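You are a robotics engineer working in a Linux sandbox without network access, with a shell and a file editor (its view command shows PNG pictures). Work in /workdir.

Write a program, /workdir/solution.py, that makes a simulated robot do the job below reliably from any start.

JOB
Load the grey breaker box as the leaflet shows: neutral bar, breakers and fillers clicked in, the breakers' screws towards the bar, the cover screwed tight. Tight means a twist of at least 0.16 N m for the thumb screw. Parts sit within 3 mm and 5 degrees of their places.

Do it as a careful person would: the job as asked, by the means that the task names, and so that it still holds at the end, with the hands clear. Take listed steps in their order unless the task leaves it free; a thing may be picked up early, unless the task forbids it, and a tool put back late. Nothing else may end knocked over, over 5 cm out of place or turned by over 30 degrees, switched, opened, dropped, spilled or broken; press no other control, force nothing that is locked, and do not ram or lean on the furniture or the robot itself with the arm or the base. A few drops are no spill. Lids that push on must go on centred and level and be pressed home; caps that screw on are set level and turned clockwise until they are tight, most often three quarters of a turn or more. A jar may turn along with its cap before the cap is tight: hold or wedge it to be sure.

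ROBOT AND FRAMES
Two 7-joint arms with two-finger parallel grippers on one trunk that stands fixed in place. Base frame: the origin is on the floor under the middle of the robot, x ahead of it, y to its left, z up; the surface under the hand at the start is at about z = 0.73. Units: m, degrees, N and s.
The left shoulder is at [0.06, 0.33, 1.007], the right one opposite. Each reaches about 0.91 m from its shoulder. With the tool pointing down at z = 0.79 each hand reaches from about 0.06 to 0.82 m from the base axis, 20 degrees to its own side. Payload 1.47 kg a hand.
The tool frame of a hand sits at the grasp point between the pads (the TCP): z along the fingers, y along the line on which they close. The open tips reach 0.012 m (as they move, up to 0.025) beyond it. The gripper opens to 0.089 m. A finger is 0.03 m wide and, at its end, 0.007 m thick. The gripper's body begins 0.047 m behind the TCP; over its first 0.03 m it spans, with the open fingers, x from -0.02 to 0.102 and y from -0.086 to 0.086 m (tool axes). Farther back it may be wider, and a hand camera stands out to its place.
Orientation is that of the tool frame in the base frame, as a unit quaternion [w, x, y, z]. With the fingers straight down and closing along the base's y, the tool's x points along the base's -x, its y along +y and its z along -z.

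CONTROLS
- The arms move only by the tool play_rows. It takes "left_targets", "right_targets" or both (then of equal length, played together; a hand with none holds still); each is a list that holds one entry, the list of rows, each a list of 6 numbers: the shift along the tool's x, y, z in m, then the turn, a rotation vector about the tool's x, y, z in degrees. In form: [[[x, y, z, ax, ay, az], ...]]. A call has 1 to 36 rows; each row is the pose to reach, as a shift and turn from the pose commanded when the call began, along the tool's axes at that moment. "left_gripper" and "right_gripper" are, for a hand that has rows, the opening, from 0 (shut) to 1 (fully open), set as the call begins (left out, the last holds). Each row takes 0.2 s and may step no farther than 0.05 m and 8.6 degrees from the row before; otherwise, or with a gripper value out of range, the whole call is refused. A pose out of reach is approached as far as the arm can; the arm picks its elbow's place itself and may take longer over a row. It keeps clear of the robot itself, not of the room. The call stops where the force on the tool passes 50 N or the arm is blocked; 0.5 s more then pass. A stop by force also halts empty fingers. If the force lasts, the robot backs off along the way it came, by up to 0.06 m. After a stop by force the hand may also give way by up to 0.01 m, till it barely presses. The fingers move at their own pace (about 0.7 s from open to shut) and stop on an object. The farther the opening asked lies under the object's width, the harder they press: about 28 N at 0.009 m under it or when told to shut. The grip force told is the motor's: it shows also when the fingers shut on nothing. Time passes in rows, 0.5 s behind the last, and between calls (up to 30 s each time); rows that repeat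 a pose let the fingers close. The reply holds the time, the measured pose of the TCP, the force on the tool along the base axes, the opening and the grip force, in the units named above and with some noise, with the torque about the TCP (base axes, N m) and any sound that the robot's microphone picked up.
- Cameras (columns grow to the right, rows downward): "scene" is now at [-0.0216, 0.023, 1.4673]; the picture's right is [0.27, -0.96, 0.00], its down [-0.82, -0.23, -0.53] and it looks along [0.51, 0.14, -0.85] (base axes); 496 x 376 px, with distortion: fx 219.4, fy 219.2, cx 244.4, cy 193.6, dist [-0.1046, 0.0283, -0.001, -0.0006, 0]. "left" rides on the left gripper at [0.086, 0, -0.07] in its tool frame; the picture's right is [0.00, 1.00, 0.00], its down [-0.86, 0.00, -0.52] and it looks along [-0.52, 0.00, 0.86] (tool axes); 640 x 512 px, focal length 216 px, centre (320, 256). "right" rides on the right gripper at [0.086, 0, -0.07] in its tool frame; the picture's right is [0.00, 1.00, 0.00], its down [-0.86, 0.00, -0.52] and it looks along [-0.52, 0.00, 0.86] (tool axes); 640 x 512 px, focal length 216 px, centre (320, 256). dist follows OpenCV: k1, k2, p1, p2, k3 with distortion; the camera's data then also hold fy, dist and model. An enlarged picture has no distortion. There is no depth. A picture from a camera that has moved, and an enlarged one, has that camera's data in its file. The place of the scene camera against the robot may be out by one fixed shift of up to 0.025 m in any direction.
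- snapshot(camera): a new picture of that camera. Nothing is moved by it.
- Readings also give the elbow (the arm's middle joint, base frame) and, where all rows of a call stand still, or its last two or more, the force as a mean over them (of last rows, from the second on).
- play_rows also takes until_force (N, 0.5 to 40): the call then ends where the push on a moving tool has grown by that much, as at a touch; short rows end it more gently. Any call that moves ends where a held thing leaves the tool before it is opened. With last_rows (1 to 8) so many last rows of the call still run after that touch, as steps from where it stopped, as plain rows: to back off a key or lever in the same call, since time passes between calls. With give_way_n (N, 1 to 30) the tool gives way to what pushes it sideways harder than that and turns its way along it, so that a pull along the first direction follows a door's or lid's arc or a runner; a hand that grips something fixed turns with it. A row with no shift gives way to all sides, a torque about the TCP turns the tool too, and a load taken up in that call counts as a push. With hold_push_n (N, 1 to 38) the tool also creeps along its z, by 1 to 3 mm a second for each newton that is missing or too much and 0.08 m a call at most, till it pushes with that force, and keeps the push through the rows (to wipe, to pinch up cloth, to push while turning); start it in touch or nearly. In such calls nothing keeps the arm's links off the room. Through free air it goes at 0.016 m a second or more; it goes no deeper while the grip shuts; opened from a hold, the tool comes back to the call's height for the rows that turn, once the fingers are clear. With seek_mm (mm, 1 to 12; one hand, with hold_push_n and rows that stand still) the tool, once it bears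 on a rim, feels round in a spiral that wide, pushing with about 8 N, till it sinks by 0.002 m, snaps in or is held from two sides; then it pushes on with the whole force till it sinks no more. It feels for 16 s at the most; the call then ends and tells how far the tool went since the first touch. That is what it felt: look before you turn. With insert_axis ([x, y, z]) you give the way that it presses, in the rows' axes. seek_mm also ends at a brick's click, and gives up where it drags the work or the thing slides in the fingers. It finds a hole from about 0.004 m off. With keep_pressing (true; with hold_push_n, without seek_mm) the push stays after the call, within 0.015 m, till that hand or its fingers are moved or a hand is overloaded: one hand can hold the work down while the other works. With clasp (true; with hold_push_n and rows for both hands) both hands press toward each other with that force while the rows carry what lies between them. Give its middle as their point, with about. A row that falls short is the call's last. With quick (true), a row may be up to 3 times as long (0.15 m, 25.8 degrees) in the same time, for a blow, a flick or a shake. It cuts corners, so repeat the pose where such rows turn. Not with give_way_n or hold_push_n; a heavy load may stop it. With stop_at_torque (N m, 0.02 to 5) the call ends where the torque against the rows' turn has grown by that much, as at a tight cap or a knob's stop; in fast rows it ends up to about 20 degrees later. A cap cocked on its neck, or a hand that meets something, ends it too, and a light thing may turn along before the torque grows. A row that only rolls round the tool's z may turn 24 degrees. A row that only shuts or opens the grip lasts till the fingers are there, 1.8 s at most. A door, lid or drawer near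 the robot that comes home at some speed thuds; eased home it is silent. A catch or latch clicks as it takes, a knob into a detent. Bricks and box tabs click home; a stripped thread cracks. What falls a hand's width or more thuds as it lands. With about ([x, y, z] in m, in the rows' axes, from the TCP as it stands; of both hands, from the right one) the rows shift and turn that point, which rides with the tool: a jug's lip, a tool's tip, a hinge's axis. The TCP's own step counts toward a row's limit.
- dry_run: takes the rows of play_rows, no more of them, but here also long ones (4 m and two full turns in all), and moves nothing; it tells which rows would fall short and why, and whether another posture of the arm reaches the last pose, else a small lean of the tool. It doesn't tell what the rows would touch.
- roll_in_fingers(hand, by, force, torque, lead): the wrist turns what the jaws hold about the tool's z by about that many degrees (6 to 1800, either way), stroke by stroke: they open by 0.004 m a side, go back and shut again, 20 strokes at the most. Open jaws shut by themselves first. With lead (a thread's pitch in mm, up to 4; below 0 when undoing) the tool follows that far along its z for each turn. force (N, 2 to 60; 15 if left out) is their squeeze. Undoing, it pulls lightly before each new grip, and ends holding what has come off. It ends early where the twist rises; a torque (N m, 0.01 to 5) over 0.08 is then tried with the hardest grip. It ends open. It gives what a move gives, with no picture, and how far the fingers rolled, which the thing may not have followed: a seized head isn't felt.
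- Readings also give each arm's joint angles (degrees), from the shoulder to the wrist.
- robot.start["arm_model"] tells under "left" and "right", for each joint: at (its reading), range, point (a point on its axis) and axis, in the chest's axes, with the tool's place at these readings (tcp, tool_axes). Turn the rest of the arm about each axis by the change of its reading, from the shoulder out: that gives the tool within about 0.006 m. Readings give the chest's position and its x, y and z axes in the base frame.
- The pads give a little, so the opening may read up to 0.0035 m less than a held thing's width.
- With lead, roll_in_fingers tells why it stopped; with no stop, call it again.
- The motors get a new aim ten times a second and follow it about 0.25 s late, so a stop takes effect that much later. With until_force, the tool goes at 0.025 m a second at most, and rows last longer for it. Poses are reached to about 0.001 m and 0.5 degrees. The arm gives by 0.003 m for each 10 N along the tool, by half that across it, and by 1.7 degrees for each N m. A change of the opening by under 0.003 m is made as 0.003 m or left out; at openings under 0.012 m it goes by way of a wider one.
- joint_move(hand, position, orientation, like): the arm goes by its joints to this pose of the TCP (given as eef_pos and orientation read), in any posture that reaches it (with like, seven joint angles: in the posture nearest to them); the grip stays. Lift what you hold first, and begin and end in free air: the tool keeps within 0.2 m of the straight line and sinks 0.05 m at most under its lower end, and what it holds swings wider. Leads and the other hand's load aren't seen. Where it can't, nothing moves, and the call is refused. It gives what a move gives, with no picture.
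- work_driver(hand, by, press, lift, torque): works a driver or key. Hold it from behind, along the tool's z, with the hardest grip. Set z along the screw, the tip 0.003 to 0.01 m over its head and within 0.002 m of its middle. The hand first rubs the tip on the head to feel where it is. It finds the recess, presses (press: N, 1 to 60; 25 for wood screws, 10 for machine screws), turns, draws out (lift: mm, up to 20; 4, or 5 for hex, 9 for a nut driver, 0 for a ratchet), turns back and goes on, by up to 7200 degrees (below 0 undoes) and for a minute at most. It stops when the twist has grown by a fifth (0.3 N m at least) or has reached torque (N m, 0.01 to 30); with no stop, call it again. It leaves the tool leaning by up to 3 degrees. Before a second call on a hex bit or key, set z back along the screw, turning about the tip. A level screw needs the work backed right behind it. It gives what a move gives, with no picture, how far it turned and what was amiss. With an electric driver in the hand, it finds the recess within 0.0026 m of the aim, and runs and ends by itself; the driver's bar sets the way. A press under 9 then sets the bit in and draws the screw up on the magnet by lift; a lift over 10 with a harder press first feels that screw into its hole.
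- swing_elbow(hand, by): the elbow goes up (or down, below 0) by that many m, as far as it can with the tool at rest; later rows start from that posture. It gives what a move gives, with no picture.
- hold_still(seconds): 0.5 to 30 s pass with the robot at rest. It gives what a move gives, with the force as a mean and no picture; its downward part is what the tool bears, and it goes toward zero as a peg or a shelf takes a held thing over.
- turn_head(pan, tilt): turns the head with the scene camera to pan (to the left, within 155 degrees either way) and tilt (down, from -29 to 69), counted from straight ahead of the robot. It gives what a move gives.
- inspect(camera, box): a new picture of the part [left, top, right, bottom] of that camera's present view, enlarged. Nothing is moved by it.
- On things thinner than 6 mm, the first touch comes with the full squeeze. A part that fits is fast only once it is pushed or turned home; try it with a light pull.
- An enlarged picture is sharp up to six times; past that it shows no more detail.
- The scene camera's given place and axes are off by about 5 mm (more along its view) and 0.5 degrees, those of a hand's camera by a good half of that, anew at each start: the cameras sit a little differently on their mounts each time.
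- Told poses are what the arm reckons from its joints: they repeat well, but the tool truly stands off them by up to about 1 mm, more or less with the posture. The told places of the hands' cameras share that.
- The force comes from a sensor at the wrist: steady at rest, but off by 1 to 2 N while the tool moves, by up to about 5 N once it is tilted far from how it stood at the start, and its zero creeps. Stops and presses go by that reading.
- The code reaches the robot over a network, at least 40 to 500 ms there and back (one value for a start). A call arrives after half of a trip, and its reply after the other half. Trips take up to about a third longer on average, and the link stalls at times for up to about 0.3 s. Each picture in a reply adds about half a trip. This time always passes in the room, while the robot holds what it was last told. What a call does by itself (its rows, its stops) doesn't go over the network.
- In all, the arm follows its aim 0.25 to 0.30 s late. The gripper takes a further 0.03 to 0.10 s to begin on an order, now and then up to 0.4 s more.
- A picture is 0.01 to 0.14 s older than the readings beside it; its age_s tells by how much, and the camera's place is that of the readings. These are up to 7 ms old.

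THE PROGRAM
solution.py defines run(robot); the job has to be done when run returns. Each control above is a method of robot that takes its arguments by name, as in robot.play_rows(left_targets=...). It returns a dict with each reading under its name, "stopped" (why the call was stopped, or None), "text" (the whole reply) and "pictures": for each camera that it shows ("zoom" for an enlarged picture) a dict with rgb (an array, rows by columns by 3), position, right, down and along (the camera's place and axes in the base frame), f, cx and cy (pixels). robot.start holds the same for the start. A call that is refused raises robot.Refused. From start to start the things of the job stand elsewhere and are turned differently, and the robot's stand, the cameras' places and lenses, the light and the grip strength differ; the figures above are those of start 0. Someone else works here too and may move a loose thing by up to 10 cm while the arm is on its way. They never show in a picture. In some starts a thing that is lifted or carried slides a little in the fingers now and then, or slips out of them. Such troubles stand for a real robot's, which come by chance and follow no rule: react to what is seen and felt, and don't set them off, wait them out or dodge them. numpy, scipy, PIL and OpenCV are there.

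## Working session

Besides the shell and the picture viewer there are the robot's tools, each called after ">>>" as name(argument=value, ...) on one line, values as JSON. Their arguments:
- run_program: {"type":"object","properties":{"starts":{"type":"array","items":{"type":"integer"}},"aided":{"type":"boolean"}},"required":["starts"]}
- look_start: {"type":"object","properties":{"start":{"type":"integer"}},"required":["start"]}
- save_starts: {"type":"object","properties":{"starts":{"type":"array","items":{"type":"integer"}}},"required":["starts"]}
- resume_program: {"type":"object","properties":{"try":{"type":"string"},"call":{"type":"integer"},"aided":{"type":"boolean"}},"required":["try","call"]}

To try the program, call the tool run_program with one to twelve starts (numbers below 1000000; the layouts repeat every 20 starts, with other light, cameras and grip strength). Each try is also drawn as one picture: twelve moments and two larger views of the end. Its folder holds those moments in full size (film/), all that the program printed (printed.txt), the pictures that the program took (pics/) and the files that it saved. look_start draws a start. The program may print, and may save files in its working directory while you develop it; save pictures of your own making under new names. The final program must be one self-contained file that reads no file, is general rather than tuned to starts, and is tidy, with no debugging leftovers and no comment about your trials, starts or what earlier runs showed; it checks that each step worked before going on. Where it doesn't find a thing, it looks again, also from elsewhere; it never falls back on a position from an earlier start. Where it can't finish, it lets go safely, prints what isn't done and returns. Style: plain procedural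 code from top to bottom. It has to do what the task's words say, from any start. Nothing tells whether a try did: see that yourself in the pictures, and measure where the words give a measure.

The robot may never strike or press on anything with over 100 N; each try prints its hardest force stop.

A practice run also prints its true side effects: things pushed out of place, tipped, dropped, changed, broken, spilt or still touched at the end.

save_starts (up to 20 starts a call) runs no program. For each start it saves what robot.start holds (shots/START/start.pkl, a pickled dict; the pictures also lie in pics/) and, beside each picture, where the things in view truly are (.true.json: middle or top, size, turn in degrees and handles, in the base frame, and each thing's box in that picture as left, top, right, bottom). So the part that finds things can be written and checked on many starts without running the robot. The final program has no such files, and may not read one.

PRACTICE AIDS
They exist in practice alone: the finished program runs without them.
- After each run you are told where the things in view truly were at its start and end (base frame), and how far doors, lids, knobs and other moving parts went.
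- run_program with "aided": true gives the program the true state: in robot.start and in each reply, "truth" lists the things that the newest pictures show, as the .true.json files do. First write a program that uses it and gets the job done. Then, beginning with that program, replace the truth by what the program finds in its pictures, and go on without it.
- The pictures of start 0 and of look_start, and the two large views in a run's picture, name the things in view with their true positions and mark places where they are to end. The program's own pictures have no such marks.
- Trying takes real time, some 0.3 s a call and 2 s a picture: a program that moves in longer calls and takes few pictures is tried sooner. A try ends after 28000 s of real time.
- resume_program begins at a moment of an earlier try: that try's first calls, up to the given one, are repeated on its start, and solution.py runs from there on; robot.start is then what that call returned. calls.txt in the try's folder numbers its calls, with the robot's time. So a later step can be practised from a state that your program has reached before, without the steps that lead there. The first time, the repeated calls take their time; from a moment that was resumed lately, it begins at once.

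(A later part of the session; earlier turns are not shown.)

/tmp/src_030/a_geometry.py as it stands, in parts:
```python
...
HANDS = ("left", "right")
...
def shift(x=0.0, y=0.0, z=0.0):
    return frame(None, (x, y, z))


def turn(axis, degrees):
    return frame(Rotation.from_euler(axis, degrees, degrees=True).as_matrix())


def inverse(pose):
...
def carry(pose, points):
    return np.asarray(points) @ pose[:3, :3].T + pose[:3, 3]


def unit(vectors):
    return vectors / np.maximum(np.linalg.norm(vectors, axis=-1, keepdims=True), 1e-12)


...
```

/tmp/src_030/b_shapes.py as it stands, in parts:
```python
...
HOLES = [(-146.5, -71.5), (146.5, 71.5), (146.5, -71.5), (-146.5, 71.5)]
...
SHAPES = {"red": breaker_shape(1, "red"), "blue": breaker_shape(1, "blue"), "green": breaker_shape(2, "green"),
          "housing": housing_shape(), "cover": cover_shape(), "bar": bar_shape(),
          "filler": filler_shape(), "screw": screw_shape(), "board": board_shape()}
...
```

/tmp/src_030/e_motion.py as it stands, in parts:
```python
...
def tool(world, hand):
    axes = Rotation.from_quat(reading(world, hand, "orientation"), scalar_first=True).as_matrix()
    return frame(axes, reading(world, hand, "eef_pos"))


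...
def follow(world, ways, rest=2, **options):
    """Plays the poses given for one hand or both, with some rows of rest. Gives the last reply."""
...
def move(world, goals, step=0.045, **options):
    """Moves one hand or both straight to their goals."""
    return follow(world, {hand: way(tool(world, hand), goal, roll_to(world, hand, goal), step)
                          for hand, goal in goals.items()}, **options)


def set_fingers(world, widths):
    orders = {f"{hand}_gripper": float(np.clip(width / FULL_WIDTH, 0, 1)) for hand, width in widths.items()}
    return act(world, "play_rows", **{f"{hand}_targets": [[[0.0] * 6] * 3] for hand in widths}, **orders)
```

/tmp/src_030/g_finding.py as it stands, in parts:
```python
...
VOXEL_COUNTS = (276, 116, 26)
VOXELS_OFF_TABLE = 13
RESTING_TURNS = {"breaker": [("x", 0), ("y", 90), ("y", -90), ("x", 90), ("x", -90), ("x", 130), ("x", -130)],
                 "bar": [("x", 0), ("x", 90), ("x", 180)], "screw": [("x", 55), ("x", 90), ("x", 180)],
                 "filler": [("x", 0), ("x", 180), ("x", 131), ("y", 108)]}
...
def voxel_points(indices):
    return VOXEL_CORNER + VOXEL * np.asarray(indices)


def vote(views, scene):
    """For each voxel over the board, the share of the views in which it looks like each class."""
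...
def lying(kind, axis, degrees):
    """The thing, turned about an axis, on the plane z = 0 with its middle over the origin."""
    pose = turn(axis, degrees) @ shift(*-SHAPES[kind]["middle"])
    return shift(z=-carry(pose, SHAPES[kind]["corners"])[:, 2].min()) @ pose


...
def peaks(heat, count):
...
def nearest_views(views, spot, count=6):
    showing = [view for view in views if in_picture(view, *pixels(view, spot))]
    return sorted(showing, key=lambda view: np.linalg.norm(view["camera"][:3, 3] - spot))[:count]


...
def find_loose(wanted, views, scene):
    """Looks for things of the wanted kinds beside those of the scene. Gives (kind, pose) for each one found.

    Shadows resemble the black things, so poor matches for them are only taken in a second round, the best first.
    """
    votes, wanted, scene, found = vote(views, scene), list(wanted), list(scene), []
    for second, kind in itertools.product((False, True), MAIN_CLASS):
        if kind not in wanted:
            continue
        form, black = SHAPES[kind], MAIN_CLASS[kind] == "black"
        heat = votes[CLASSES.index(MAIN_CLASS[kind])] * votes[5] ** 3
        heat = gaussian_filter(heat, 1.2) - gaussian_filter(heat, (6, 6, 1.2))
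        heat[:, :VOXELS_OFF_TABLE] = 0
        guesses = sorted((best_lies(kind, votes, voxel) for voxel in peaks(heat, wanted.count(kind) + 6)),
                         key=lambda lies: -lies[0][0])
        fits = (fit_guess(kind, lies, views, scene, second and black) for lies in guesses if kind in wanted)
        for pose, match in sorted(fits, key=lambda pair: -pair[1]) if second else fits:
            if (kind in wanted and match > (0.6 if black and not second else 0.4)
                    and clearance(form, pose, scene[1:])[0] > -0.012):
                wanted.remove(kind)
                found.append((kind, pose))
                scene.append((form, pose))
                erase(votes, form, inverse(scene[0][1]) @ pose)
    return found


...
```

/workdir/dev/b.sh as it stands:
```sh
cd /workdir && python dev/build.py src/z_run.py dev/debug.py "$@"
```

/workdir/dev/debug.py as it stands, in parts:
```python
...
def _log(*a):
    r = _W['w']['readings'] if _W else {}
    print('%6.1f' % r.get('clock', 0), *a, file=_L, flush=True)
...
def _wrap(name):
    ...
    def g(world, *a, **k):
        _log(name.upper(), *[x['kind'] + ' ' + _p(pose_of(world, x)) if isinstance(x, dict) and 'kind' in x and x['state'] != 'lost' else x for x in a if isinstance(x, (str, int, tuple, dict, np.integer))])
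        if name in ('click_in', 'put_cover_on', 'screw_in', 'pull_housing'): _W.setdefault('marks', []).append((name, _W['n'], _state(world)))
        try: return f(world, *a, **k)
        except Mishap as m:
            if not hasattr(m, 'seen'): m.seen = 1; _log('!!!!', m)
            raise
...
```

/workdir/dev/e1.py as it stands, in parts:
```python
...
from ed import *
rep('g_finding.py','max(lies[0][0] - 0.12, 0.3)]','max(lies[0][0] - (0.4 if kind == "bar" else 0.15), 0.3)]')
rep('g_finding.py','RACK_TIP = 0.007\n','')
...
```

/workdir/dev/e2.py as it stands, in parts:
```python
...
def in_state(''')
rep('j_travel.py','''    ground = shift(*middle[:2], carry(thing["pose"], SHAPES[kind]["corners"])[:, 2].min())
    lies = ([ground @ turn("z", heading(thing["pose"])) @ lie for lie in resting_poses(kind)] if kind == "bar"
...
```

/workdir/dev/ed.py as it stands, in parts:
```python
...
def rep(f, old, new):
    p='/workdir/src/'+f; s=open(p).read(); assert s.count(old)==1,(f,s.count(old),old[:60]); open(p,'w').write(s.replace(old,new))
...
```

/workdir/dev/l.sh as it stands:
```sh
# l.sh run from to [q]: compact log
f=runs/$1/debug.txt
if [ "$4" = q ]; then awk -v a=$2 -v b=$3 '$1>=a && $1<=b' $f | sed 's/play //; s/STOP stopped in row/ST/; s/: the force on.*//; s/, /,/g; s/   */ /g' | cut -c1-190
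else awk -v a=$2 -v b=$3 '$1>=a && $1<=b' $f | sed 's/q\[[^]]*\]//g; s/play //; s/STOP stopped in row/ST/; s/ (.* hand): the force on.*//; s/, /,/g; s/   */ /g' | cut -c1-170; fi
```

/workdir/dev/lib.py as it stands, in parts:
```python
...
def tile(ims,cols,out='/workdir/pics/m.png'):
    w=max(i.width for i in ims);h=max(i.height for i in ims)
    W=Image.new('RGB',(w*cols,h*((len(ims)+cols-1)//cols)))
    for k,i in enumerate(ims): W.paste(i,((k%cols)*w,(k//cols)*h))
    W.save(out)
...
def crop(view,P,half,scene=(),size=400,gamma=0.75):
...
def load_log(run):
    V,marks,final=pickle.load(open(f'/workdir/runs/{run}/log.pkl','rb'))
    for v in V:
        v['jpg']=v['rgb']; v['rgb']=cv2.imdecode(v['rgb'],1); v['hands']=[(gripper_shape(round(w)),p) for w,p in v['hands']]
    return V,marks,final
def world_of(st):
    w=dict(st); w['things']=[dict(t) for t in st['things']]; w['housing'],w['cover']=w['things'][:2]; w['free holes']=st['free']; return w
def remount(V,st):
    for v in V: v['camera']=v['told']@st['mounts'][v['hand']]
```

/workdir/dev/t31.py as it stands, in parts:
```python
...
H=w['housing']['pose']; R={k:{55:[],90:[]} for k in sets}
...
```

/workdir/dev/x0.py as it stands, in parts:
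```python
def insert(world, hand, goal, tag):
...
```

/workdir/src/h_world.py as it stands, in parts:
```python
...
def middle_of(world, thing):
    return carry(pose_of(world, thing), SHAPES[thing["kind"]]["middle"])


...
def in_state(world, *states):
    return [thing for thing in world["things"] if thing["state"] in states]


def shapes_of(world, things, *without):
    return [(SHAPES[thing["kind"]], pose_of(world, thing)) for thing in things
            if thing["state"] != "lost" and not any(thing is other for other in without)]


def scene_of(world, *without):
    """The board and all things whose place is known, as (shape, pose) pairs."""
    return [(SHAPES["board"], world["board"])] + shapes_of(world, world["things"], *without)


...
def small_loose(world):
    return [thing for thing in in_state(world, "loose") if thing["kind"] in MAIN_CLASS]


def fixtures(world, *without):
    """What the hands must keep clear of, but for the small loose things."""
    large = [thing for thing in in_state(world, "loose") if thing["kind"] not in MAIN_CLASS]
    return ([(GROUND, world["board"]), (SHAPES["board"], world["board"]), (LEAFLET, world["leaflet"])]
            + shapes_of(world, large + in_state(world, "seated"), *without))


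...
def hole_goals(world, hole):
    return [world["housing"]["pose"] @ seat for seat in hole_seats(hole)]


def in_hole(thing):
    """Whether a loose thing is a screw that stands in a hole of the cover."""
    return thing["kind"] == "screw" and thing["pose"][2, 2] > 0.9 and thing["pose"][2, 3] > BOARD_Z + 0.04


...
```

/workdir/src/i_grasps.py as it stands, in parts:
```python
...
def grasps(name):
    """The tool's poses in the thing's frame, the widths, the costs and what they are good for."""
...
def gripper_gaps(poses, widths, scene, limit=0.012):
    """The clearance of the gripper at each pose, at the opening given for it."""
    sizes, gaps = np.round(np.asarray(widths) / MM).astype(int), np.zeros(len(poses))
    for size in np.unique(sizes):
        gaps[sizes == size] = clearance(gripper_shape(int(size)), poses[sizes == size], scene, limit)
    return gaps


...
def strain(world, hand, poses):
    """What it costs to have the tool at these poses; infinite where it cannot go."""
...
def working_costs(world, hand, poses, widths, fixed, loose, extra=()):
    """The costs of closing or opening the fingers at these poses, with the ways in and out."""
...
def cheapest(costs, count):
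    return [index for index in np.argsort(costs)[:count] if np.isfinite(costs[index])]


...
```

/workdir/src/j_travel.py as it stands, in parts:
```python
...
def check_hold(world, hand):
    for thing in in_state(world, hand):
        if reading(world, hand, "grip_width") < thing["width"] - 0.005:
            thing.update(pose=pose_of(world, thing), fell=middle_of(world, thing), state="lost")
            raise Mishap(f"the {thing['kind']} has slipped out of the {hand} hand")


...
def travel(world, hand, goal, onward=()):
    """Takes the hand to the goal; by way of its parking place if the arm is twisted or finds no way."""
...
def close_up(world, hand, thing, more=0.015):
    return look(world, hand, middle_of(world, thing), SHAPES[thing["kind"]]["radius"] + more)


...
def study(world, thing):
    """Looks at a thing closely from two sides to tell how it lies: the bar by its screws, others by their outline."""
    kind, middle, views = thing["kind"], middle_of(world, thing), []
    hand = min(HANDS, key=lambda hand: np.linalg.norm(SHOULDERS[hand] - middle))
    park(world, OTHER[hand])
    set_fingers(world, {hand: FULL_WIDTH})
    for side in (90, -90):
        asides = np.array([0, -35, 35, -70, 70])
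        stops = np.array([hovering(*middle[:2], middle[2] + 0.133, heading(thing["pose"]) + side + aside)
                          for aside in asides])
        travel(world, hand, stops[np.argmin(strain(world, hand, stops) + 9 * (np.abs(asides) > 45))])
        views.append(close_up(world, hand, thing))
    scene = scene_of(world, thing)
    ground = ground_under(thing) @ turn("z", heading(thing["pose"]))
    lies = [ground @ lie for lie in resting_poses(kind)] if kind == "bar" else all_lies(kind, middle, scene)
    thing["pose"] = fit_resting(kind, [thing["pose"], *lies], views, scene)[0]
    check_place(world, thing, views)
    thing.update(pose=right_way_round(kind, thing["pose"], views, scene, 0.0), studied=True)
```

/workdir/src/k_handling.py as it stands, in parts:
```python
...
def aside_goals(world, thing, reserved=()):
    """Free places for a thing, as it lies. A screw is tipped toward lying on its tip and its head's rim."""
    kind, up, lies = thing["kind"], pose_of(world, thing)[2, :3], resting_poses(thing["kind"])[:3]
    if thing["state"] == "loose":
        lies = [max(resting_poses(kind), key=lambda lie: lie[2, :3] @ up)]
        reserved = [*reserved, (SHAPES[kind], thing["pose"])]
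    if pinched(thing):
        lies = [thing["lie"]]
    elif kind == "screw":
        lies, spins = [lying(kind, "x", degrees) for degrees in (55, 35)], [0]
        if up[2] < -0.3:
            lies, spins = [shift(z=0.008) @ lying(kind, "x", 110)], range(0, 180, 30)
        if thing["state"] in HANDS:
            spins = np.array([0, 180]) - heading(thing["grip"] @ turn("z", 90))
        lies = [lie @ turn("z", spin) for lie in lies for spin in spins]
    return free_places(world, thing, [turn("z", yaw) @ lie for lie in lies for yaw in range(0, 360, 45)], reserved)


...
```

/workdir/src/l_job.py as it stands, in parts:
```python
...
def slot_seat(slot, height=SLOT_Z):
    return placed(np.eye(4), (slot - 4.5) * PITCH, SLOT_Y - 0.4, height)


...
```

```bash
cd /workdir; cat dev/res.py; ls dev/x*.py; cat dev/x4.py 2>/dev/null | head -30
```

```text
# res.py RUN [mark [extra.py]]: lists the marks, or builds a solution that goes on from one
import sys,pickle,base64,subprocess
V,marks,final=pickle.load(open(f'/workdir/runs/{sys.argv[1]}/log.pkl','rb'))
if len(sys.argv)<3:
    print([(i,m[0],m[1]) for i,m in enumerate(marks)]); sys.exit()
if sys.argv[2][0]=='c':
    call=int(sys.argv[2][1:]); v=next(v for v in V if v['call']>call); name,st='view %d'%v['id'],v['state']
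else: name,call,st=marks[int(sys.argv[2])]
for t in st['things']: t.setdefault('studied',True)
st['readings']={k:v for k,v in st['readings'].items()}
open('/tmp/state.py','w').write('''
import base64
_ST = pickle.loads(base64.b64decode(%r))
def _restore(w):
    w.update({k: v for k, v in _ST.items() if k not in ('readings', 'free')}); w['free holes'] = _ST['free']
    w['readings'] = dict(_ST['readings']); w['housing'], w['cover'] = w['things'][:2]
_nw = new_world
def new_world(robot):
    class S:
        Refused = robot.Refused; start = dict(_ST['readings'], pictures={h: {'f': _ST['focus'][h]} for h in HANDS})
        def __getattr__(self, n): return getattr(robot, n)
    w = _nw(S()); _restore(w); w['readings'].update({k: v for k, v in robot.start.items() if k != 'pictures'}); w['searched'] = False; _W['n'] = %d
    return w
def survey(world): pass
_steps_of = steps_of
def steps_of(world):
    s = _steps_of(world); n = len(in_state(world, 'seated'))
    return s[n + 1:] if n else s
''' % (base64.b64encode(pickle.dumps(st)),call))
subprocess.run(['sh','/workdir/dev/b.sh','/tmp/state.py']+sys.argv[3:]); print(name,'call',call)
dev/x0.py
dev/x1.py
dev/x2.py
dev/x3.py
dev/x4.py
dev/x5.py
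dev/x6.py
dev/x7.py
dev/x8.py
dev/x9.py
dev/xlib.py
def run(robot):
    world = new_world(robot)
    t = [t for t in robot.start['truth'] if t['name'] == 'breaker cover'][0]
    B = shift(*t['centre'][:2], BOARD_Z) @ turn('z', t['yaw'])
    V = []
    for s in first_stops() + board_stops(B):
        V += sweep(world, [s])
        for h, g in zip(HANDS, s):
            d = apart(tool(world, h), g)
            if d[0] > 0.003 or d[1] > 2 or world['readings']['stopped']: print(len(V), h, np.round(d, 3), world['readings']['stopped'], reading(world, h, 'joint angles'))
            V[-2 + HANDS.index(h)]['q'] = reading(world, h, 'joint angles')
    pickle.dump([slim(v) for v in V], open('log.pkl', 'wb'))
```

```bash
cd /workdir; python dev/res.py 030_start73 c680
```

```text
2260 lines
view 111 call 680
```

>>> resume_program(try="030_start73", call=680)

```text
start 73: the program ran to its end; ended at 2559 s after 544 calls; force stops 0; side effects: none; picture: runs/031_start73/film.png
truly, at the start (base frame, m): breaker housing middle [0.53, -0.065, 0.773], turned -90.0 degrees; breaker cover middle [0.53, 0.295, 0.77], turned -90.0 degrees; neutral bar middle [0.33, 0.465, 0.747], turned 117.0 degrees; double breaker middle [0.355, 0.323, 0.767], turned -102.0 degrees; twenty amp breaker middle [0.355, -0.03, 0.778], turned -90.0 degrees; fifteen amp breaker middle [0.355, 0.09, 0.778], turned -90.0 degrees; twenty amp breaker middle [0.303, -0.373, 0.754], turned -95.0 degrees; twenty amp breaker middle [0.376, 0.155, 0.754], turned 173.0 degrees; fifteen amp breaker middle [0.29, -0.269, 0.754], turned -11.0 degrees; fifteen amp breaker middle [0.371, 0.026, 0.754], turned -80.0 degrees; filler plate middle [0.389, -0.3, 0.755], turned -33.0 degrees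; filler plate middle [0.464, -0.318, 0.755], turned -170.0 degrees; thumb screw middle [0.509, -0.294, 0.761], turned -90.0 degrees; thumb screw middle [0.561, -0.294, 0.761], turned -90.0 degrees; thumb screw middle [0.509, -0.346, 0.761], turned -90.0 degrees; thumb screw middle [0.561, -0.346, 0.761], turned -90.0 degrees
truly, at the end (base frame, m): breaker housing middle [0.531, -0.065, 0.773], turned -90.0 degrees; breaker cover middle [0.531, -0.065, 0.812], turned -90.0 degrees; double breaker middle [0.546, 0.036, 0.791], turned -90.0 degrees; twenty amp breaker middle [0.546, -0.002, 0.791], turned -90.0 degrees; fifteen amp breaker middle [0.546, -0.027, 0.791], turned -90.0 degrees; twenty amp breaker middle [0.546, -0.053, 0.791], turned -90.0 degrees; twenty amp breaker middle [0.545, -0.103, 0.791], turned -91.0 degrees; fifteen amp breaker middle [0.545, -0.129, 0.791], turned -90.0 degrees; fifteen amp breaker middle [0.545, -0.154, 0.791], turned -90.0 degrees; filler plate middle [0.546, -0.078, 0.814], turned 90.0 degrees; filler plate middle [0.546, -0.18, 0.814], turned -90.0 degrees; thumb screw middle [0.46, 0.082, 0.81], turned 72.0 degrees; thumb screw middle [0.604, 0.081, 0.81], turned 61.0 degrees; thumb screw middle [0.602, -0.213, 0.81], turned 43.0 degrees; thumb screw middle [0.458, -0.212, 0.81], turned -143.0 degrees
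Trying again: the screw had to be laid down
Trying again: the screw had to be laid down
Trying again: the right hand missed the screw
Trying again: the screw had to be laid down
Trying again: the screw had to be laid down
Trying again: the right hand finds no way to its goal
calls 1224 views 134 clock 2558.5 real 1296 seated 15
```

```bash
cd /workdir; grep -v '#\|dry' runs/031_start73/debug.txt | sed 's/, /,/g; s/   */ /g' | cut -c1-130 | awk '$1<2400' | head -110
```

```text
1548.9 SEARCH
1596.6 SCREW_IN (146.5,-71.5)
1596.6 STUDY screw [516.6,-252.9,766.5] [180.0,0.0,-60.0]
1626.6 plan screw loose inf [] 
1626.6 HOLD_OVER screw [516.8,-252.9,766.5] [180.0,-0.0,24.0]
1626.6 plan screw loose inf [] 
1626.6 MAKE_WAY screw [516.8,-252.9,766.5] [180.0,-0.0,24.0] 2 1
1626.6 plan screw loose inf [] 1
1626.6 plan screw loose inf [] 1
1626.6 plan screw loose inf [] 2
1626.6 plan screw loose inf [] 
1626.6 TAKE right screw [516.8,-252.9,766.5] [180.0,-0.0,24.0] (array([[-4.06736702e-01,-9.13545432e-01,-9.70854169e-07,
 2.12480320e-08],
 -3.80648433e-03],
 1.00000000e+00]]),np.float64(0.02277252654246771),np.float64(5.831757962740313),np.int64(0))
1656.5 SET_DOWN screw [516.3,-253.1,851.5] [179.6,0.1,23.8] 1
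1656.5 plan screw right 1.3 [('r',22,0)] 
1662.4 grip [20] 0.72
1673.3 !!!! the screw had to be laid down
1673.3 SEARCH
1716.2 SCREW_IN (146.5,-71.5)
1716.2 STUDY screw [390.5,-5.5,766.5] [-180.0,-0.0,-30.0]
1747.7 plan screw loose inf [] 
1747.7 HOLD_OVER screw [390.5,-5.6,766.5] [180.0,-0.0,48.0]
1747.7 plan screw loose inf [] 
1747.7 MAKE_WAY screw [390.5,-5.6,766.5] [180.0,-0.0,48.0] 2 1
1747.7 plan screw loose inf [] 
1747.7 TAKE right screw [390.5,-5.6,766.5] [180.0,-0.0,48.0] (array([[ 8.38670627e-01,-5.44638944e-01,-9.10066402e-07,
 1.99750149e-08],
 1.59180145e-08],
 -3.80442218e-03],
 1.00000000e+00]]),np.float64(0.022866567997492947),np.float64(5.859970399247884),np.int64(0))
1779.0 SET_DOWN screw [390.6,-5.7,852.3] [179.8,-0.1,47.8] 1
1779.0 plan screw right 1.2 [('r',23,0)] 
1782.1 grip [40] 0.66
1793.0 !!!! the screw had to be laid down
1793.0 SEARCH
1837.2 SCREW_IN (146.5,-71.5)
1837.2 STUDY screw [375.3,-96.0,766.5] [-180.0,0.0,-120.0]
1861.6 plan screw loose inf [] 
1861.6 HOLD_OVER screw [375.1,-95.7,766.5] [180.0,-0.0,-144.0]
1861.6 plan screw loose inf [] 
1861.6 MAKE_WAY screw [375.1,-95.7,766.5] [180.0,-0.0,-144.0] 2 1
1861.6 plan screw loose 4.1 [('r',23,1)] 
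1861.6 SET_DOWN screw [375.1,-95.7,766.5] [180.0,-0.0,-144.0] 1
1861.6 plan screw loose 4.1 [('r',23,1)] 
1861.6 TAKE right screw [375.1,-95.7,766.5] [180.0,-0.0,-144.0] (array([[ 1.92296269e-16,-1.00000000e+00,-1.11022302e-16,
 1.21518403e-18],
 -6.10335420e-03],
 1.00000000e+00]]),np.float64(0.0229),np.float64(0.5235987755982988),np.int64(1))
1896.4 !!!! the right hand missed the screw
1896.4 SEARCH
1946.0 SCREW_IN (146.5,-71.5)
1946.0 STUDY screw [395.9,-14.7,766.5] [-180.0,-0.0,-90.0]
1970.0 plan screw loose inf [] 
1970.0 HOLD_OVER screw [395.9,-14.4,766.5] [-180.0,0.0,0.0]
1970.0 plan screw loose inf [] 
1970.0 MAKE_WAY screw [395.9,-14.4,766.5] [-180.0,0.0,0.0] 2 1
1970.0 plan screw loose inf [] 
1970.0 TAKE right screw [395.9,-14.4,766.5] [-180.0,0.0,0.0] (array([[ 1.00000000e+00,-1.43937739e-07, 5.92504200e-07,
 -1.30027716e-08],
 -1.65454815e-09],
 -3.80372510e-03],
 1.00000000e+00]]),np.float64(0.022897948328285365),np.float64(5.869384498485609),np.int64(0))
1998.6 SET_DOWN screw [396.0,-14.7,851.4] [179.7,-0.1,0.2] 1
1998.6 plan screw right 1.2 [('r',23,0)] 
2001.8 grip [80] 0.71
2012.5 !!!! the screw had to be laid down
2012.5 SEARCH
2057.2 SCREW_IN (146.5,-71.5)
2057.2 STUDY screw [374.8,-95.7,766.5] [-180.0,-0.0,0.0]
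2085.6 plan screw loose inf [] 
2085.6 HOLD_OVER screw [374.7,-95.6,766.5] [180.0,-0.0,-168.0]
2085.6 plan screw loose inf [] 
2085.6 MAKE_WAY screw [374.7,-95.6,766.5] [180.0,-0.0,-168.0] 2 1
2085.6 plan screw loose 4.2 [('r',23,1)] 
2085.6 SET_DOWN screw [374.7,-95.6,766.5] [180.0,-0.0,-168.0] 1
2085.6 plan screw loose 4.2 [('r',23,1)] 
2085.6 TAKE right screw [374.7,-95.6,766.5] [180.0,-0.0,-168.0] (array([[ 1.92296269e-16,-1.00000000e+00,-1.11022302e-16,
 1.21518403e-18],
 -6.10335420e-03],
 1.00000000e+00]]),np.float64(0.0229),np.float64(0.5235987755982988),np.int64(1))
2116.3 plan screw right 0.9 [('r',23,1)] 
2121.8 grip [100] 0.43
2133.2 !!!! the screw had to be laid down
2133.2 SEARCH
2182.1 SCREW_IN (146.5,-71.5)
2182.1 STUDY screw [306.2,53.5,743.6] [56.9,-3.6,93.2]
2211.2 plan screw loose 9.5 [('r',23,2)] 
2211.2 HOLD_OVER screw [306.1,53.4,743.6] [56.9,-3.6,92.9]
2211.2 plan screw loose 9.5 [('r',23,2)] 
2211.2 TAKE right screw [306.1,53.4,743.6] [56.9,-3.6,92.9] (array([[ 1.97843192e-16, 1.00000000e+00,-1.00806141e-16,
 2.51464999e-18],
 1.13249768e-02],
 1.00000000e+00]]),np.float64(0.0229),np.float64(4.471238898038469),np.int64(2))
2222.5 !!!! the right hand finds no way to its goal
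2222.5 SCREW_IN (146.5,-71.5)
2222.5 plan screw loose 11.0 [('l',23,2)] 
2222.5 HOLD_OVER screw [306.1,53.4,743.6] [56.9,-3.6,92.9]
2222.5 plan screw loose 11.0 [('l',23,2)] 
2222.5 TAKE left screw [306.1,53.4,743.6] [56.9,-3.6,92.9] (array([[ 1.97843192e-16, 1.00000000e+00,-1.00806141e-16,
 2.51464999e-18],
 1.13249768e-02],
 1.00000000e+00]]),np.float64(0.0229),np.float64(4.471238898038469),np.int64(2))
2246.1 plan screw left 2.6 [('l',23,2)] 
2250.2 grip [123] 0.22
2250.2 plan screw left 2.5 [('l',23,2)] 
2250.2 LOWER_INTO screw [458.6,-211.1,887.2] [0.0,-0.3,59.9]
2276.6 plan screw loose 0.0 [('r',23,3)] 
2276.6 TAKE right screw [457.7,-211.7,803.2] [-0.0,0.0,59.7] (array([[ 0.8660254,-0.5 , 0. , 0. ],
```

```bash
cd /workdir; sed -i "s/for x in a if isinstance(x, (str, int, tuple, dict, np.integer))\])/for x in a if isinstance(x, (str, int, dict, np.integer)) or isinstance(x, tuple) and len(x) == 2])/" dev/debug.py; sh dev/l.sh 031_start73 1862 1897 | grep -v "^ *$" | tail -14; cat > dev/t41.py <<'E'
from lib import *
W=pickle.load(open('/tmp/W.pkl','rb')); w=W['030_start73']
t=[t for t in w['things'] if t['kind']=='screw' and t['state']=='loose'][0]
t['pose']=shift(.3905,-.0056,.742)@turn('z',48)@lying('screw','x',180)
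poses,widths,costs,uses=grasps('screw'); fixed,loose=fixtures(w,t),shapes_of(w,small_loose(w),t)
G=np.array(aside_goals(w,t)); print(len(G),np.unique(np.round(G[:,:2,3],1),axis=0))
for h in HANDS:
    b=working_costs(w,h,t['pose']@poses,widths,fixed,loose)
    e=working_costs(w,h,(G[:,None]@poses).reshape(-1,4,4),np.tile(widths,len(G)),fixed,loose).reshape(len(G),-1).min(0)
    print(h,[(int(k),round(b[k],1),round(e[k],1)) for k in range(len(b)) if (t['pose']@poses[k])[2,2]<-.72])
P=t['pose']@poses[-24:]
print(gripper_gaps(P,widths[-24:],fixed)*1000, gripper_gaps(P,widths[-24:]+.012,fixed)*1000)
E
cd dev; python t41.py | sed 's/np.float64//g'
```

```text
1877.0 #886 r [375.5,-96.2,887.0] F[0.4,-0.2,-0.7] w34.4 
1880.4 #888 r [354.6,-67.6,873.6] F[0.5,-0.2,-0.5] w34.4 
1883.5 #889 r [341.5,-49.4,863.5] F[0.1,-0.1,-0.8] w34.4 
1884.8 #892 r [341.0,-48.6,863.6] F[0.2,-0.2,-0.5] w34.4 
1890.2 #893 r [371.1,-91.1,772.5] F[0.1,0.1,-0.6] w34.4 
1891.5 #894 r [372.8,-91.0,772.5] F[0.2,-0.1,-0.8] w34.4 
1893.1 #895 r [372.8,-91.1,772.5] F[0.2,0.1,-0.8] w0.0 
1894.8 #896 r [372.8,-91.1,772.5] F[0.3,0.0,-0.8] w34.8 
1896.4 #897 r [341.9,-48.6,863.6] F[0.3,0.1,-0.6] w34.8 
1896.4 !!!! the right hand missed the screw
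1896.4 SEARCH
240 [[ 0.3 -0.2]
 [ 0.3 -0.1]
 [ 0.3  0. ]
 [ 0.3  0.1]
 [ 0.4 -0.2]
 [ 0.4 -0.1]
 [ 0.4  0.1]]
left [(60, (3.0), (inf)), (61, (2.7), (inf)), (62, (2.7), (inf)), (63, (2.7), (inf)), (64, (inf), (0.9)), (65, (inf), (0.9)), (66, (2.7), (inf)), (67, (2.7), (inf)), (68, (3.6), (inf)), (69, (inf), (inf)), (70, (inf), (0.9)), (71, (inf), (0.9)), (72, (inf), (0.9)), (73, (inf), (0.9)), (74, (inf), (0.9)), (75, (inf), (0.9)), (76, (inf), (inf)), (77, (inf), (inf)), (78, (inf), (0.9)), (79, (inf), (0.9)), (80, (inf), (0.9)), (81, (inf), (0.9)), (82, (inf), (inf)), (83, (inf), (inf))]
right [(60, (2.7), (inf)), (61, (2.7), (inf)), (62, (2.7), (inf)), (63, (2.9), (inf)), (64, (inf), (0.9)), (65, (inf), (0.9)), (66, (inf), (inf)), (67, (3.8), (inf)), (68, (2.8), (inf)), (69, (2.7), (inf)), (70, (inf), (0.9)), (71, (inf), (0.9)), (72, (inf), (0.9)), (73, (inf), (0.9)), (74, (inf), (0.9)), (75, (inf), (0.9)), (76, (inf), (inf)), (77, (inf), (inf)), (78, (inf), (0.9)), (79, (inf), (0.9)), (80, (inf), (0.9)), (81, (inf), (0.9)), (82, (inf), (inf)), (83, (inf), (inf))]
[ 1.502   1.502   1.502   1.502  -2.1425 -6.9379  1.502   1.502   1.502   1.502  -2.1425 -6.9379 -7.21   -9.5185 -9.5286 -6.6929 -6.8983 -5.827  -7.21   -5.4921 -5.5337 -6.6929 -6.8983 -5.827 ] [ 2.025   2.025   2.025   2.025  -4.7753 -5.8515  2.025   2.025   2.025   2.025  -4.7753 -5.8515 -3.0728 -9.5185 -9.5286 -3.384  -8.5741 -4.6664 -3.0728 -5.4921 -5.5337 -3.384  -8.5741 -4.6664]
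```

```bash
cd /workdir; sed -i 's/lying(kind, "x", 110)\], range(0, 180, 30)/lying(kind, "x", 110)], range(0, 360, 30)/' src/k_handling.py; cat > dev/x10.py <<'E'

# ---- test harness: lets go of things on the way, to try the recovery
_KINDS, _SEED, _RANGE = KINDS_, SEED_, RANGE_
_rng = np.random.default_rng(_SEED); _dropped = []
_lift = lift
def lift(world, thing):
    _lift(world, thing)
    if thing['kind'] in _KINDS and not any(t is thing for t in _dropped) and not in_hole(thing):
        _dropped.append(thing); hand = thing['state']; T = tool(world, hand)
        if thing['kind'] == 'screw': aim = hole_goals(world, HOLES[_rng.integers(4)])[0][:3, 3]
        else: aim = (world['housing']['pose'] @ slot_seat(_rng.integers(10)))[:3, 3]
        d = aim - T[:3, 3]; d[2] = 0; d = unit(d) * min(_rng.uniform(*_RANGE), np.linalg.norm(d)); d[2] = max(0.9 - T[2, 3], 0)
        move(world, {hand: shift(z=d[2]) @ T}); move(world, {hand: shift(*d) @ T @ turn('y', _rng.uniform(-12, 12))})
        follow(world, {hand: [shift(*unit(d) * (1, 1, 0) * 0.012 * k) @ tool(world, hand) for k in (1, 2, 3)]}, 1, **{hand + '_gripper': 1.0})
        set_fingers(world, {hand: 0.0}); _log('DROPPED', thing['kind'])
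        check_hold(world, hand)
_search = search
def search(world):
    _search(world)
    _log('  FOUND', [(t['kind'], np.round(middle_of(world, t) * 1000).astype(int).tolist(), round(float(np.degrees(np.arccos(np.clip(t['pose'][2, 2], -1, 1)))))) if t['state'] == 'loose' else (t['kind'], t['state']) for t in _dropped[-1:]])
_look2 = look
def look(world, hand, *a):
    v = _look2(world, hand, *a); _V[-1]['truth'] = world['readings'].get('truth'); return v
E
cat > dev/sab.sh <<'E'
# sab.sh RUN mark kinds seed range
sed "s/KINDS_/$3/; s/SEED_/$4/; s/RANGE_/$5/" /workdir/dev/x10.py > /tmp/x10.py; cd /workdir; python dev/res.py $1 $2 /tmp/x10.py
E
python dev/res.py 030_start76; sh dev/sab.sh 030_start76 11 "('screw','filler')" 1 "(0.0,0.09)"
```

```text
[(0, 'pull_housing', 28), (1, 'click_in', 28), (2, 'click_in', 81), (3, 'click_in', 130), (4, 'click_in', 185), (5, 'click_in', 219), (6, 'click_in', 279), (7, 'click_in', 337), (8, 'click_in', 387), (9, 'click_in', 416), (10, 'put_cover_on', 470), (11, 'screw_in', 489), (12, 'screw_in', 567), (13, 'screw_in', 617), (14, 'screw_in', 664), (15, 'click_in', 709), (16, 'click_in', 763)]
2283 lines
screw_in call 489
```

>>> resume_program(try="030_start76", call=489, aided=true)

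```text
start 76: the program ran to its end; ended at 961 s after 171 calls; force stops 0; side effects: none; picture: runs/032_start76/film.png
truly, at the start (base frame, m): breaker housing middle [0.597, -0.066, 0.773], turned -90.0 degrees; breaker cover middle [0.596, 0.294, 0.77], turned -90.0 degrees; neutral bar middle [0.411, 0.315, 0.747], turned 32.0 degrees; double breaker middle [0.382, 0.169, 0.767], turned 170.0 degrees; twenty amp breaker middle [0.46, -0.031, 0.754], turned 84.0 degrees; fifteen amp breaker middle [0.422, 0.088, 0.778], turned -90.0 degrees; twenty amp breaker middle [0.503, -0.387, 0.754], turned 11.0 degrees; twenty amp breaker middle [0.462, 0.152, 0.754], turned 157.0 degrees; fifteen amp breaker middle [0.359, -0.049, 0.754], turned 50.0 degrees; fifteen amp breaker middle [0.422, 0.028, 0.778], turned -90.0 degrees; filler plate middle [0.481, -0.269, 0.755], turned -104.0 degrees; filler plate middle [0.395, -0.351, 0.755], turned 26.0 degrees; thumb screw middle [0.577, -0.295, 0.761], turned -90.0 degrees; thumb screw middle [0.629, -0.295, 0.761], turned -90.0 degrees; thumb screw middle [0.577, -0.347, 0.761], turned -90.0 degrees; thumb screw middle [0.629, -0.347, 0.761], turned -90.0 degrees
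truly, at the end (base frame, m): breaker housing middle [0.597, -0.066, 0.773], turned -90.0 degrees; breaker cover middle [0.598, -0.067, 0.812], turned -90.0 degrees; double breaker middle [0.612, 0.035, 0.791], turned -90.0 degrees; twenty amp breaker middle [0.612, -0.054, 0.791], turned -90.0 degrees; fifteen amp breaker middle [0.612, -0.13, 0.791], turned -90.0 degrees; twenty amp breaker middle [0.612, -0.003, 0.791], turned -90.0 degrees; twenty amp breaker middle [0.612, -0.105, 0.791], turned -90.0 degrees; fifteen amp breaker middle [0.612, -0.155, 0.791], turned -90.0 degrees; fifteen amp breaker middle [0.612, -0.028, 0.791], turned -90.0 degrees; filler plate middle [0.481, -0.269, 0.755], turned -104.0 degrees; filler plate middle [0.395, -0.351, 0.755], turned 26.0 degrees; thumb screw middle [0.468, -0.45, 0.742], turned -39.0 degrees; thumb screw middle [0.628, -0.295, 0.761], turned -90.0 degrees; thumb screw middle [0.577, -0.347, 0.761], turned -90.0 degrees; thumb screw middle [0.629, -0.347, 0.761], turned -90.0 degrees
Trying again: the screw has slipped out of the right hand
Trying again: the left hand finds no way to its goal
Trying again: the left hand finds no way to its goal
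Trying again: the left hand finds no way to its goal
Trying again: the left hand finds no way to its goal
Trying again: the left hand finds no way to its goal
Trying again: the left hand finds no way to its goal
Trying again: the left hand finds no way to its goal
Trying again: the left hand finds no way to its goal
Trying again: the left hand finds no way to its goal
Trying again: the left hand finds no way to its goal
Stopped: the left hand finds no way to its goal. Not done: thumb screw 1, thumb screw 2, thumb screw 3, thumb screw 4, filler in slot 6, filler in slot 10.
calls 660 views 18 clock 959.8 real 349 seated 9
```

```bash
cd /workdir; grep -v '#\|dry' runs/032_start76/debug.txt | sed 's/, /,/g; s/   */ /g' | cut -c1-150 | head -24; grep dry runs/032_start76/debug.txt | tail -2 | cut -c1-220
```

```text
 820.5 SCREW_IN (-146.5,71.5)
 820.5 plan screw loose inf [] 
 820.5 plan screw loose inf [] 
 820.5 plan screw loose inf [] 
 820.5 plan screw loose inf [] 
 820.5 plan screw loose inf [] 
 820.5 plan screw loose 2.7 [('r',23,3)] 
 820.5 plan screw loose 2.7 [('r',23,3)] 
 820.5 plan screw loose 2.7 [('r',23,3)] 
 820.5 plan screw loose 2.7 [('r',23,3)] 
 820.5 HOLD_OVER screw [577.0,-294.4,749.0] [0.0,0.0,-92.8]
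 820.5 plan screw loose 2.7 [('r',23,3)] 
 820.5 TAKE right screw [577.0,-294.4,749.0] [0.0,0.0,-92.8]
 852.8 DROPPED screw
 852.8 !!!! the screw has slipped out of the right hand
 852.8 SEARCH
 894.5 FOUND [('screw',[717,38,737],64)]
 894.5 SCREW_IN (-146.5,71.5)
 894.5 STUDY screw [706.5,37.9,731.8] [63.6,1.2,89.5]
 940.3 !!!! the left hand finds no way to its goal
 940.3 SCREW_IN (-146.5,71.5)
 940.3 STUDY screw [706.5,37.9,731.8] [63.6,1.2,89.5]
 941.9 !!!! the left hand finds no way to its goal
 941.9 SCREW_IN (-146.5,71.5)
 959.8     dry left hand would fall short: row 14, 15, 16 (row 14: the arm is stretched; short by 0.03 m and 0.0 degrees; no clear posture reaches the last pose from here; it does with the tool turned by [0.0, -15.0, 0.0
 959.8     dry left hand would fall short: row 14, 15, 16, 17, 18, 19 (row 14: the arm is stretched; short by 0.007 m and 0.0 degrees; no clear posture reaches the last pose from here; it does with the tool turned by [0.
```

```bash
cd /workdir; cat > dev/t42.py <<'E'
from lib import *
_fg=fit_guess
def fit_guess(kind,lies,views,scene,th):
    p,m=_fg(kind,lies,views,scene,th)
    if p is not None: print('  ',kind,th,'%.2f %.2f'%(lies[0][0],m),np.round(carry(p,SHAPES[kind]['middle'])*1000),np.round(p[2,:3],2))
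    return p,m*float(sys.argv[4])
import lib; lib.fit_guess=fit_guess
V,marks,final=load_log(sys.argv[1]); vs=[v for v in V if int(sys.argv[2])<=v['id']<=int(sys.argv[3])]
st=vs[-1]['state']; w=world_of(st); remount(vs,st); print([(v['id'],round(v['f'])) for v in vs])
found=find_loose([t['kind'] for t in in_state(w,'lost')],vs,scene_of(w))
P=[np.array(eval(a))/1000 for a in sys.argv[5:]]
tile([crop(v,p,0.04,size=250) for p in P for v in (nearest_views(vs,p,5)*5)[:5]],5)
E
cd dev; python t42.py 032_start76 2 16 0 717,38,737 468,-450,742
```

```text
[(2, 216), (3, 216), (4, 216), (5, 216), (6, 216), (7, 216), (8, 216), (9, 216), (10, 216), (11, 216), (12, 216), (13, 216), (14, 216), (15, 216), (16, 216)]
   screw False 0.86 0.25 [685.  -6. 753.] [ 0.  1. -0.]
   screw False 0.81 0.29 [728. -80. 751.] [-0.    0.82  0.57]
   screw False 0.80 0.32 [ 728. -111.  751.] [-0.    0.82  0.57]
   screw False 0.79 0.21 [696. -54. 751.] [-0.    0.82  0.57]
   screw False 0.78 0.22 [696. -94. 751.] [0.   0.82 0.57]
   screw False 0.78 0.47 [737.  -4. 747.] [-0.19  0.87  0.46]
   screw False 0.75 0.41 [ 745. -155.  750.] [-0.02  0.1   0.99]
   screw True 0.86 0.27 [696.   0. 753.] [ 0.  1. -0.]
   screw True 0.81 0.29 [728. -80. 751.] [-0.    0.82  0.57]
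   screw True 0.80 0.32 [ 728. -111.  751.] [-0.    0.82  0.57]
   screw True 0.79 0.27 [696. -50. 751.] [0.   0.82 0.57]
   screw True 0.78 0.22 [696. -94. 751.] [0.   0.82 0.57]
   screw True 0.78 0.47 [737.  -4. 747.] [-0.19  0.87  0.46]
   screw True 0.75 0.27 [ 742. -157.  739.] [-0.    0.82  0.57]
```

View /workdir/pics/m.png

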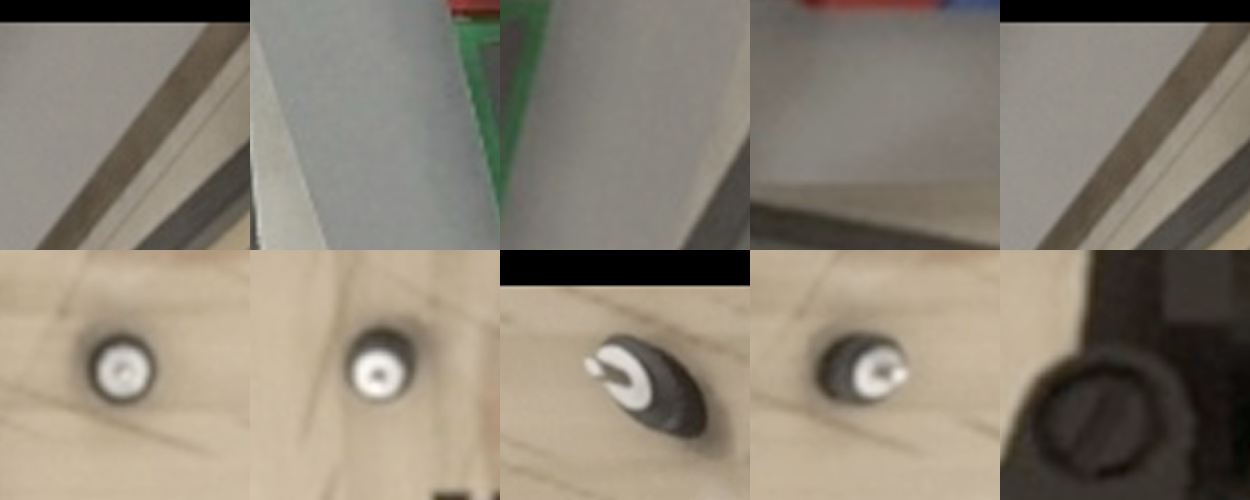

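```bash
cd /workdir; cat > dev/t43.py <<'E'
from lib import *
CASES=[('032_start76',2,16,(468,-450,742)),('031_start73',0,15,(517,-253,754)),('031_start73',21,37,(390,-6,754)),('031_start73',41,57,(375,-96,754)),('031_start73',101,118,(306,53,750)),('027_start66',None,None,None),('029_start66',None,None,None)]
for r,a,b,P in CASES[:5]:
    V,marks,final=load_log(r); vs=[v for v in V if a<=v['id']<=b and v['f']<300]
    st=vs[-1]['state']; w=world_of(st); remount(vs,st); votes=vote(vs,scene_of(w)); out=[]
    q=carry(inverse(w['board']),np.array(P)/1000)
    for name,h in (('black',votes[0]*votes[5]**3),('b+w',np.minimum(votes[0]+.6*votes[1],1)*votes[5]**3),('any',votes[5]**4)):
        for cut in (116,101):
            heat=gaussian_filter(h,1.2)-gaussian_filter(h,(6,6,1.2)); heat[:,:13]=0; heat[:,cut:]=0; H=heat.copy()
            pk=peaks(heat,30); d=[np.linalg.norm((voxel_points(p)-q)[:2]) for p in pk]; k=int(np.argmin(d))
            out.append(f'{name}/{cut}: rank {k} d{d[k]*1000:.0f} h{H[pk[k]]:.2f} top{H[pk[0]]:.2f}')
    print(r,len(vs),'; '.join(out))
E
cd dev; python t43.py
```

```text
032_start76 15 black/116: rank 12 d9 h0.20 top0.48; black/101: rank 2 d9 h0.20 top0.27; b+w/116: rank 12 d9 h0.20 top0.48; b+w/101: rank 2 d9 h0.20 top0.27; any/116: rank 12 d9 h0.21 top0.48; any/101: rank 2 d9 h0.21 top0.35
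031_start73 16 black/116: rank 0 d4 h0.47 top0.47; black/101: rank 0 d4 h0.47 top0.47; b+w/116: rank 0 d4 h0.47 top0.47; b+w/101: rank 0 d4 h0.47 top0.47; any/116: rank 0 d4 h0.47 top0.47; any/101: rank 0 d4 h0.47 top0.47
031_start73 15 black/116: rank 4 d6 h0.32 top0.41; black/101: rank 0 d6 h0.32 top0.32; b+w/116: rank 4 d4 h0.32 top0.41; b+w/101: rank 0 d4 h0.32 top0.32; any/116: rank 5 d4 h0.32 top0.41; any/101: rank 0 d4 h0.32 top0.32
031_start73 15 black/116: rank 4 d4 h0.36 top0.43; black/101: rank 0 d4 h0.36 top0.36; b+w/116: rank 4 d4 h0.36 top0.43; b+w/101: rank 0 d4 h0.36 top0.36; any/116: rank 4 d4 h0.37 top0.43; any/101: rank 0 d4 h0.37 top0.37
031_start73 17 black/116: rank 0 d16 h0.53 top0.53; black/101: rank 0 d16 h0.53 top0.53; b+w/116: rank 0 d16 h0.53 top0.53; b+w/101: rank 0 d16 h0.53 top0.53; any/116: rank 0 d16 h0.53 top0.53; any/101: rank 0 d16 h0.53 top0.53
```

```bash
cd /workdir; cat > dev/e3.py <<'E'
import sys; sys.path.insert(0,'/workdir/dev')
from ed import *
rep('g_finding.py','VOXELS_OFF_TABLE = 13\n','VOXELS_OFF_TABLE = 13\nVOXELS_AT_LEAFLET = 15\n')
rep('g_finding.py','heat[:, :VOXELS_OFF_TABLE] = 0','heat[:, :VOXELS_OFF_TABLE] = heat[:, -VOXELS_AT_LEAFLET:] = 0')
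rep('j_travel.py','''        travel(world, hand, stops[np.argmin(strain(world, hand, stops) + 9 * (np.abs(asides) > 45))])
        views.append(close_up(world, hand, thing))
''','''        for best in cheapest(strain(world, hand, stops) + 9 * (np.abs(asides) > 45), 1):
            travel(world, hand, stops[best])
            views.append(close_up(world, hand, thing))
''')
E
python dev/e3.py; cd dev; python t42.py 032_start76 2 16 1 468,-450,742
```

```text
[(2, 216), (3, 216), (4, 216), (5, 216), (6, 216), (7, 216), (8, 216), (9, 216), (10, 216), (11, 216), (12, 216), (13, 216), (14, 216), (15, 216), (16, 216)]
   screw False 0.86 0.25 [685.  -6. 753.] [ 0.  1. -0.]
   screw False 0.82 0.22 [685. -77. 753.] [ 0.  1. -0.]
   screw False 0.82 0.21 [685. -56. 753.] [-0.  1. -0.]
   screw False 0.65 0.67 [ 469. -449.  741.] [-0.06 -0.08 -0.99]
```

```bash
cd /workdir; sh dev/sab.sh 030_start76 11 "('screw','filler')" 1 "(0.0,0.09)"
```

```text
2285 lines
screw_in call 489
```

>>> resume_program(try="030_start76", call=489, aided=true)

```text
start 76: the program ran to its end; ended at 2849 s after 962 calls; force stops 0; side effects: sp screw0 on the floor; picture: runs/033_start76/film.png
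truly, at the start (base frame, m): breaker housing middle [0.597, -0.066, 0.773], turned -90.0 degrees; breaker cover middle [0.596, 0.294, 0.77], turned -90.0 degrees; neutral bar middle [0.411, 0.315, 0.747], turned 32.0 degrees; double breaker middle [0.382, 0.169, 0.767], turned 170.0 degrees; twenty amp breaker middle [0.46, -0.031, 0.754], turned 84.0 degrees; fifteen amp breaker middle [0.422, 0.088, 0.778], turned -90.0 degrees; twenty amp breaker middle [0.503, -0.387, 0.754], turned 11.0 degrees; twenty amp breaker middle [0.462, 0.152, 0.754], turned 157.0 degrees; fifteen amp breaker middle [0.359, -0.049, 0.754], turned 50.0 degrees; fifteen amp breaker middle [0.422, 0.028, 0.778], turned -90.0 degrees; filler plate middle [0.481, -0.269, 0.755], turned -104.0 degrees; filler plate middle [0.395, -0.351, 0.755], turned 26.0 degrees; thumb screw middle [0.577, -0.295, 0.761], turned -90.0 degrees; thumb screw middle [0.629, -0.295, 0.761], turned -90.0 degrees; thumb screw middle [0.577, -0.347, 0.761], turned -90.0 degrees; thumb screw middle [0.629, -0.347, 0.761], turned -90.0 degrees
truly, at the end (base frame, m): breaker housing middle [0.597, -0.066, 0.773], turned -90.0 degrees; breaker cover middle [0.598, -0.067, 0.812], turned -90.0 degrees; double breaker middle [0.612, 0.035, 0.791], turned -90.0 degrees; twenty amp breaker middle [0.612, -0.054, 0.791], turned -90.0 degrees; fifteen amp breaker middle [0.612, -0.13, 0.791], turned -90.0 degrees; twenty amp breaker middle [0.612, -0.003, 0.791], turned -90.0 degrees; twenty amp breaker middle [0.612, -0.105, 0.791], turned -90.0 degrees; fifteen amp breaker middle [0.612, -0.155, 0.791], turned -90.0 degrees; fifteen amp breaker middle [0.612, -0.028, 0.791], turned -90.0 degrees; filler plate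 middle [0.481, -0.269, 0.755], turned -104.0 degrees; filler plate middle [0.395, -0.351, 0.755], turned 26.0 degrees; thumb screw middle [0.609, -0.241, 0.751], turned 16.0 degrees; thumb screw middle [0.648, -0.254, 0.754], turned 17.0 degrees; thumb screw middle [0.58, -0.271, 0.751], turned -80.0 degrees
Trying again: the screw has slipped out of the right hand
Trying again: the screw has slipped out of the right hand
Trying again: the screw has slipped out of the right hand
Trying again: the screw has slipped out of the right hand
Trying again: no way is found to bring the screw to its place
Trying again: no way is found to bring the screw to its place
Trying again: no way is found to bring the screw to its place
Trying again: no way is found to bring the screw to its place
Trying again: no way is found to bring the screw to its place
Trying again: no way is found to bring the screw to its place
Trying again: no way is found to bring the screw to its place
Stopped: no way is found to bring the screw to its place. Not done: thumb screw 1, thumb screw 2, thumb screw 3, thumb screw 4, filler in slot 6, filler in slot 10.
calls 1451 views 316 clock 2848.7 real 3737 seated 9
```

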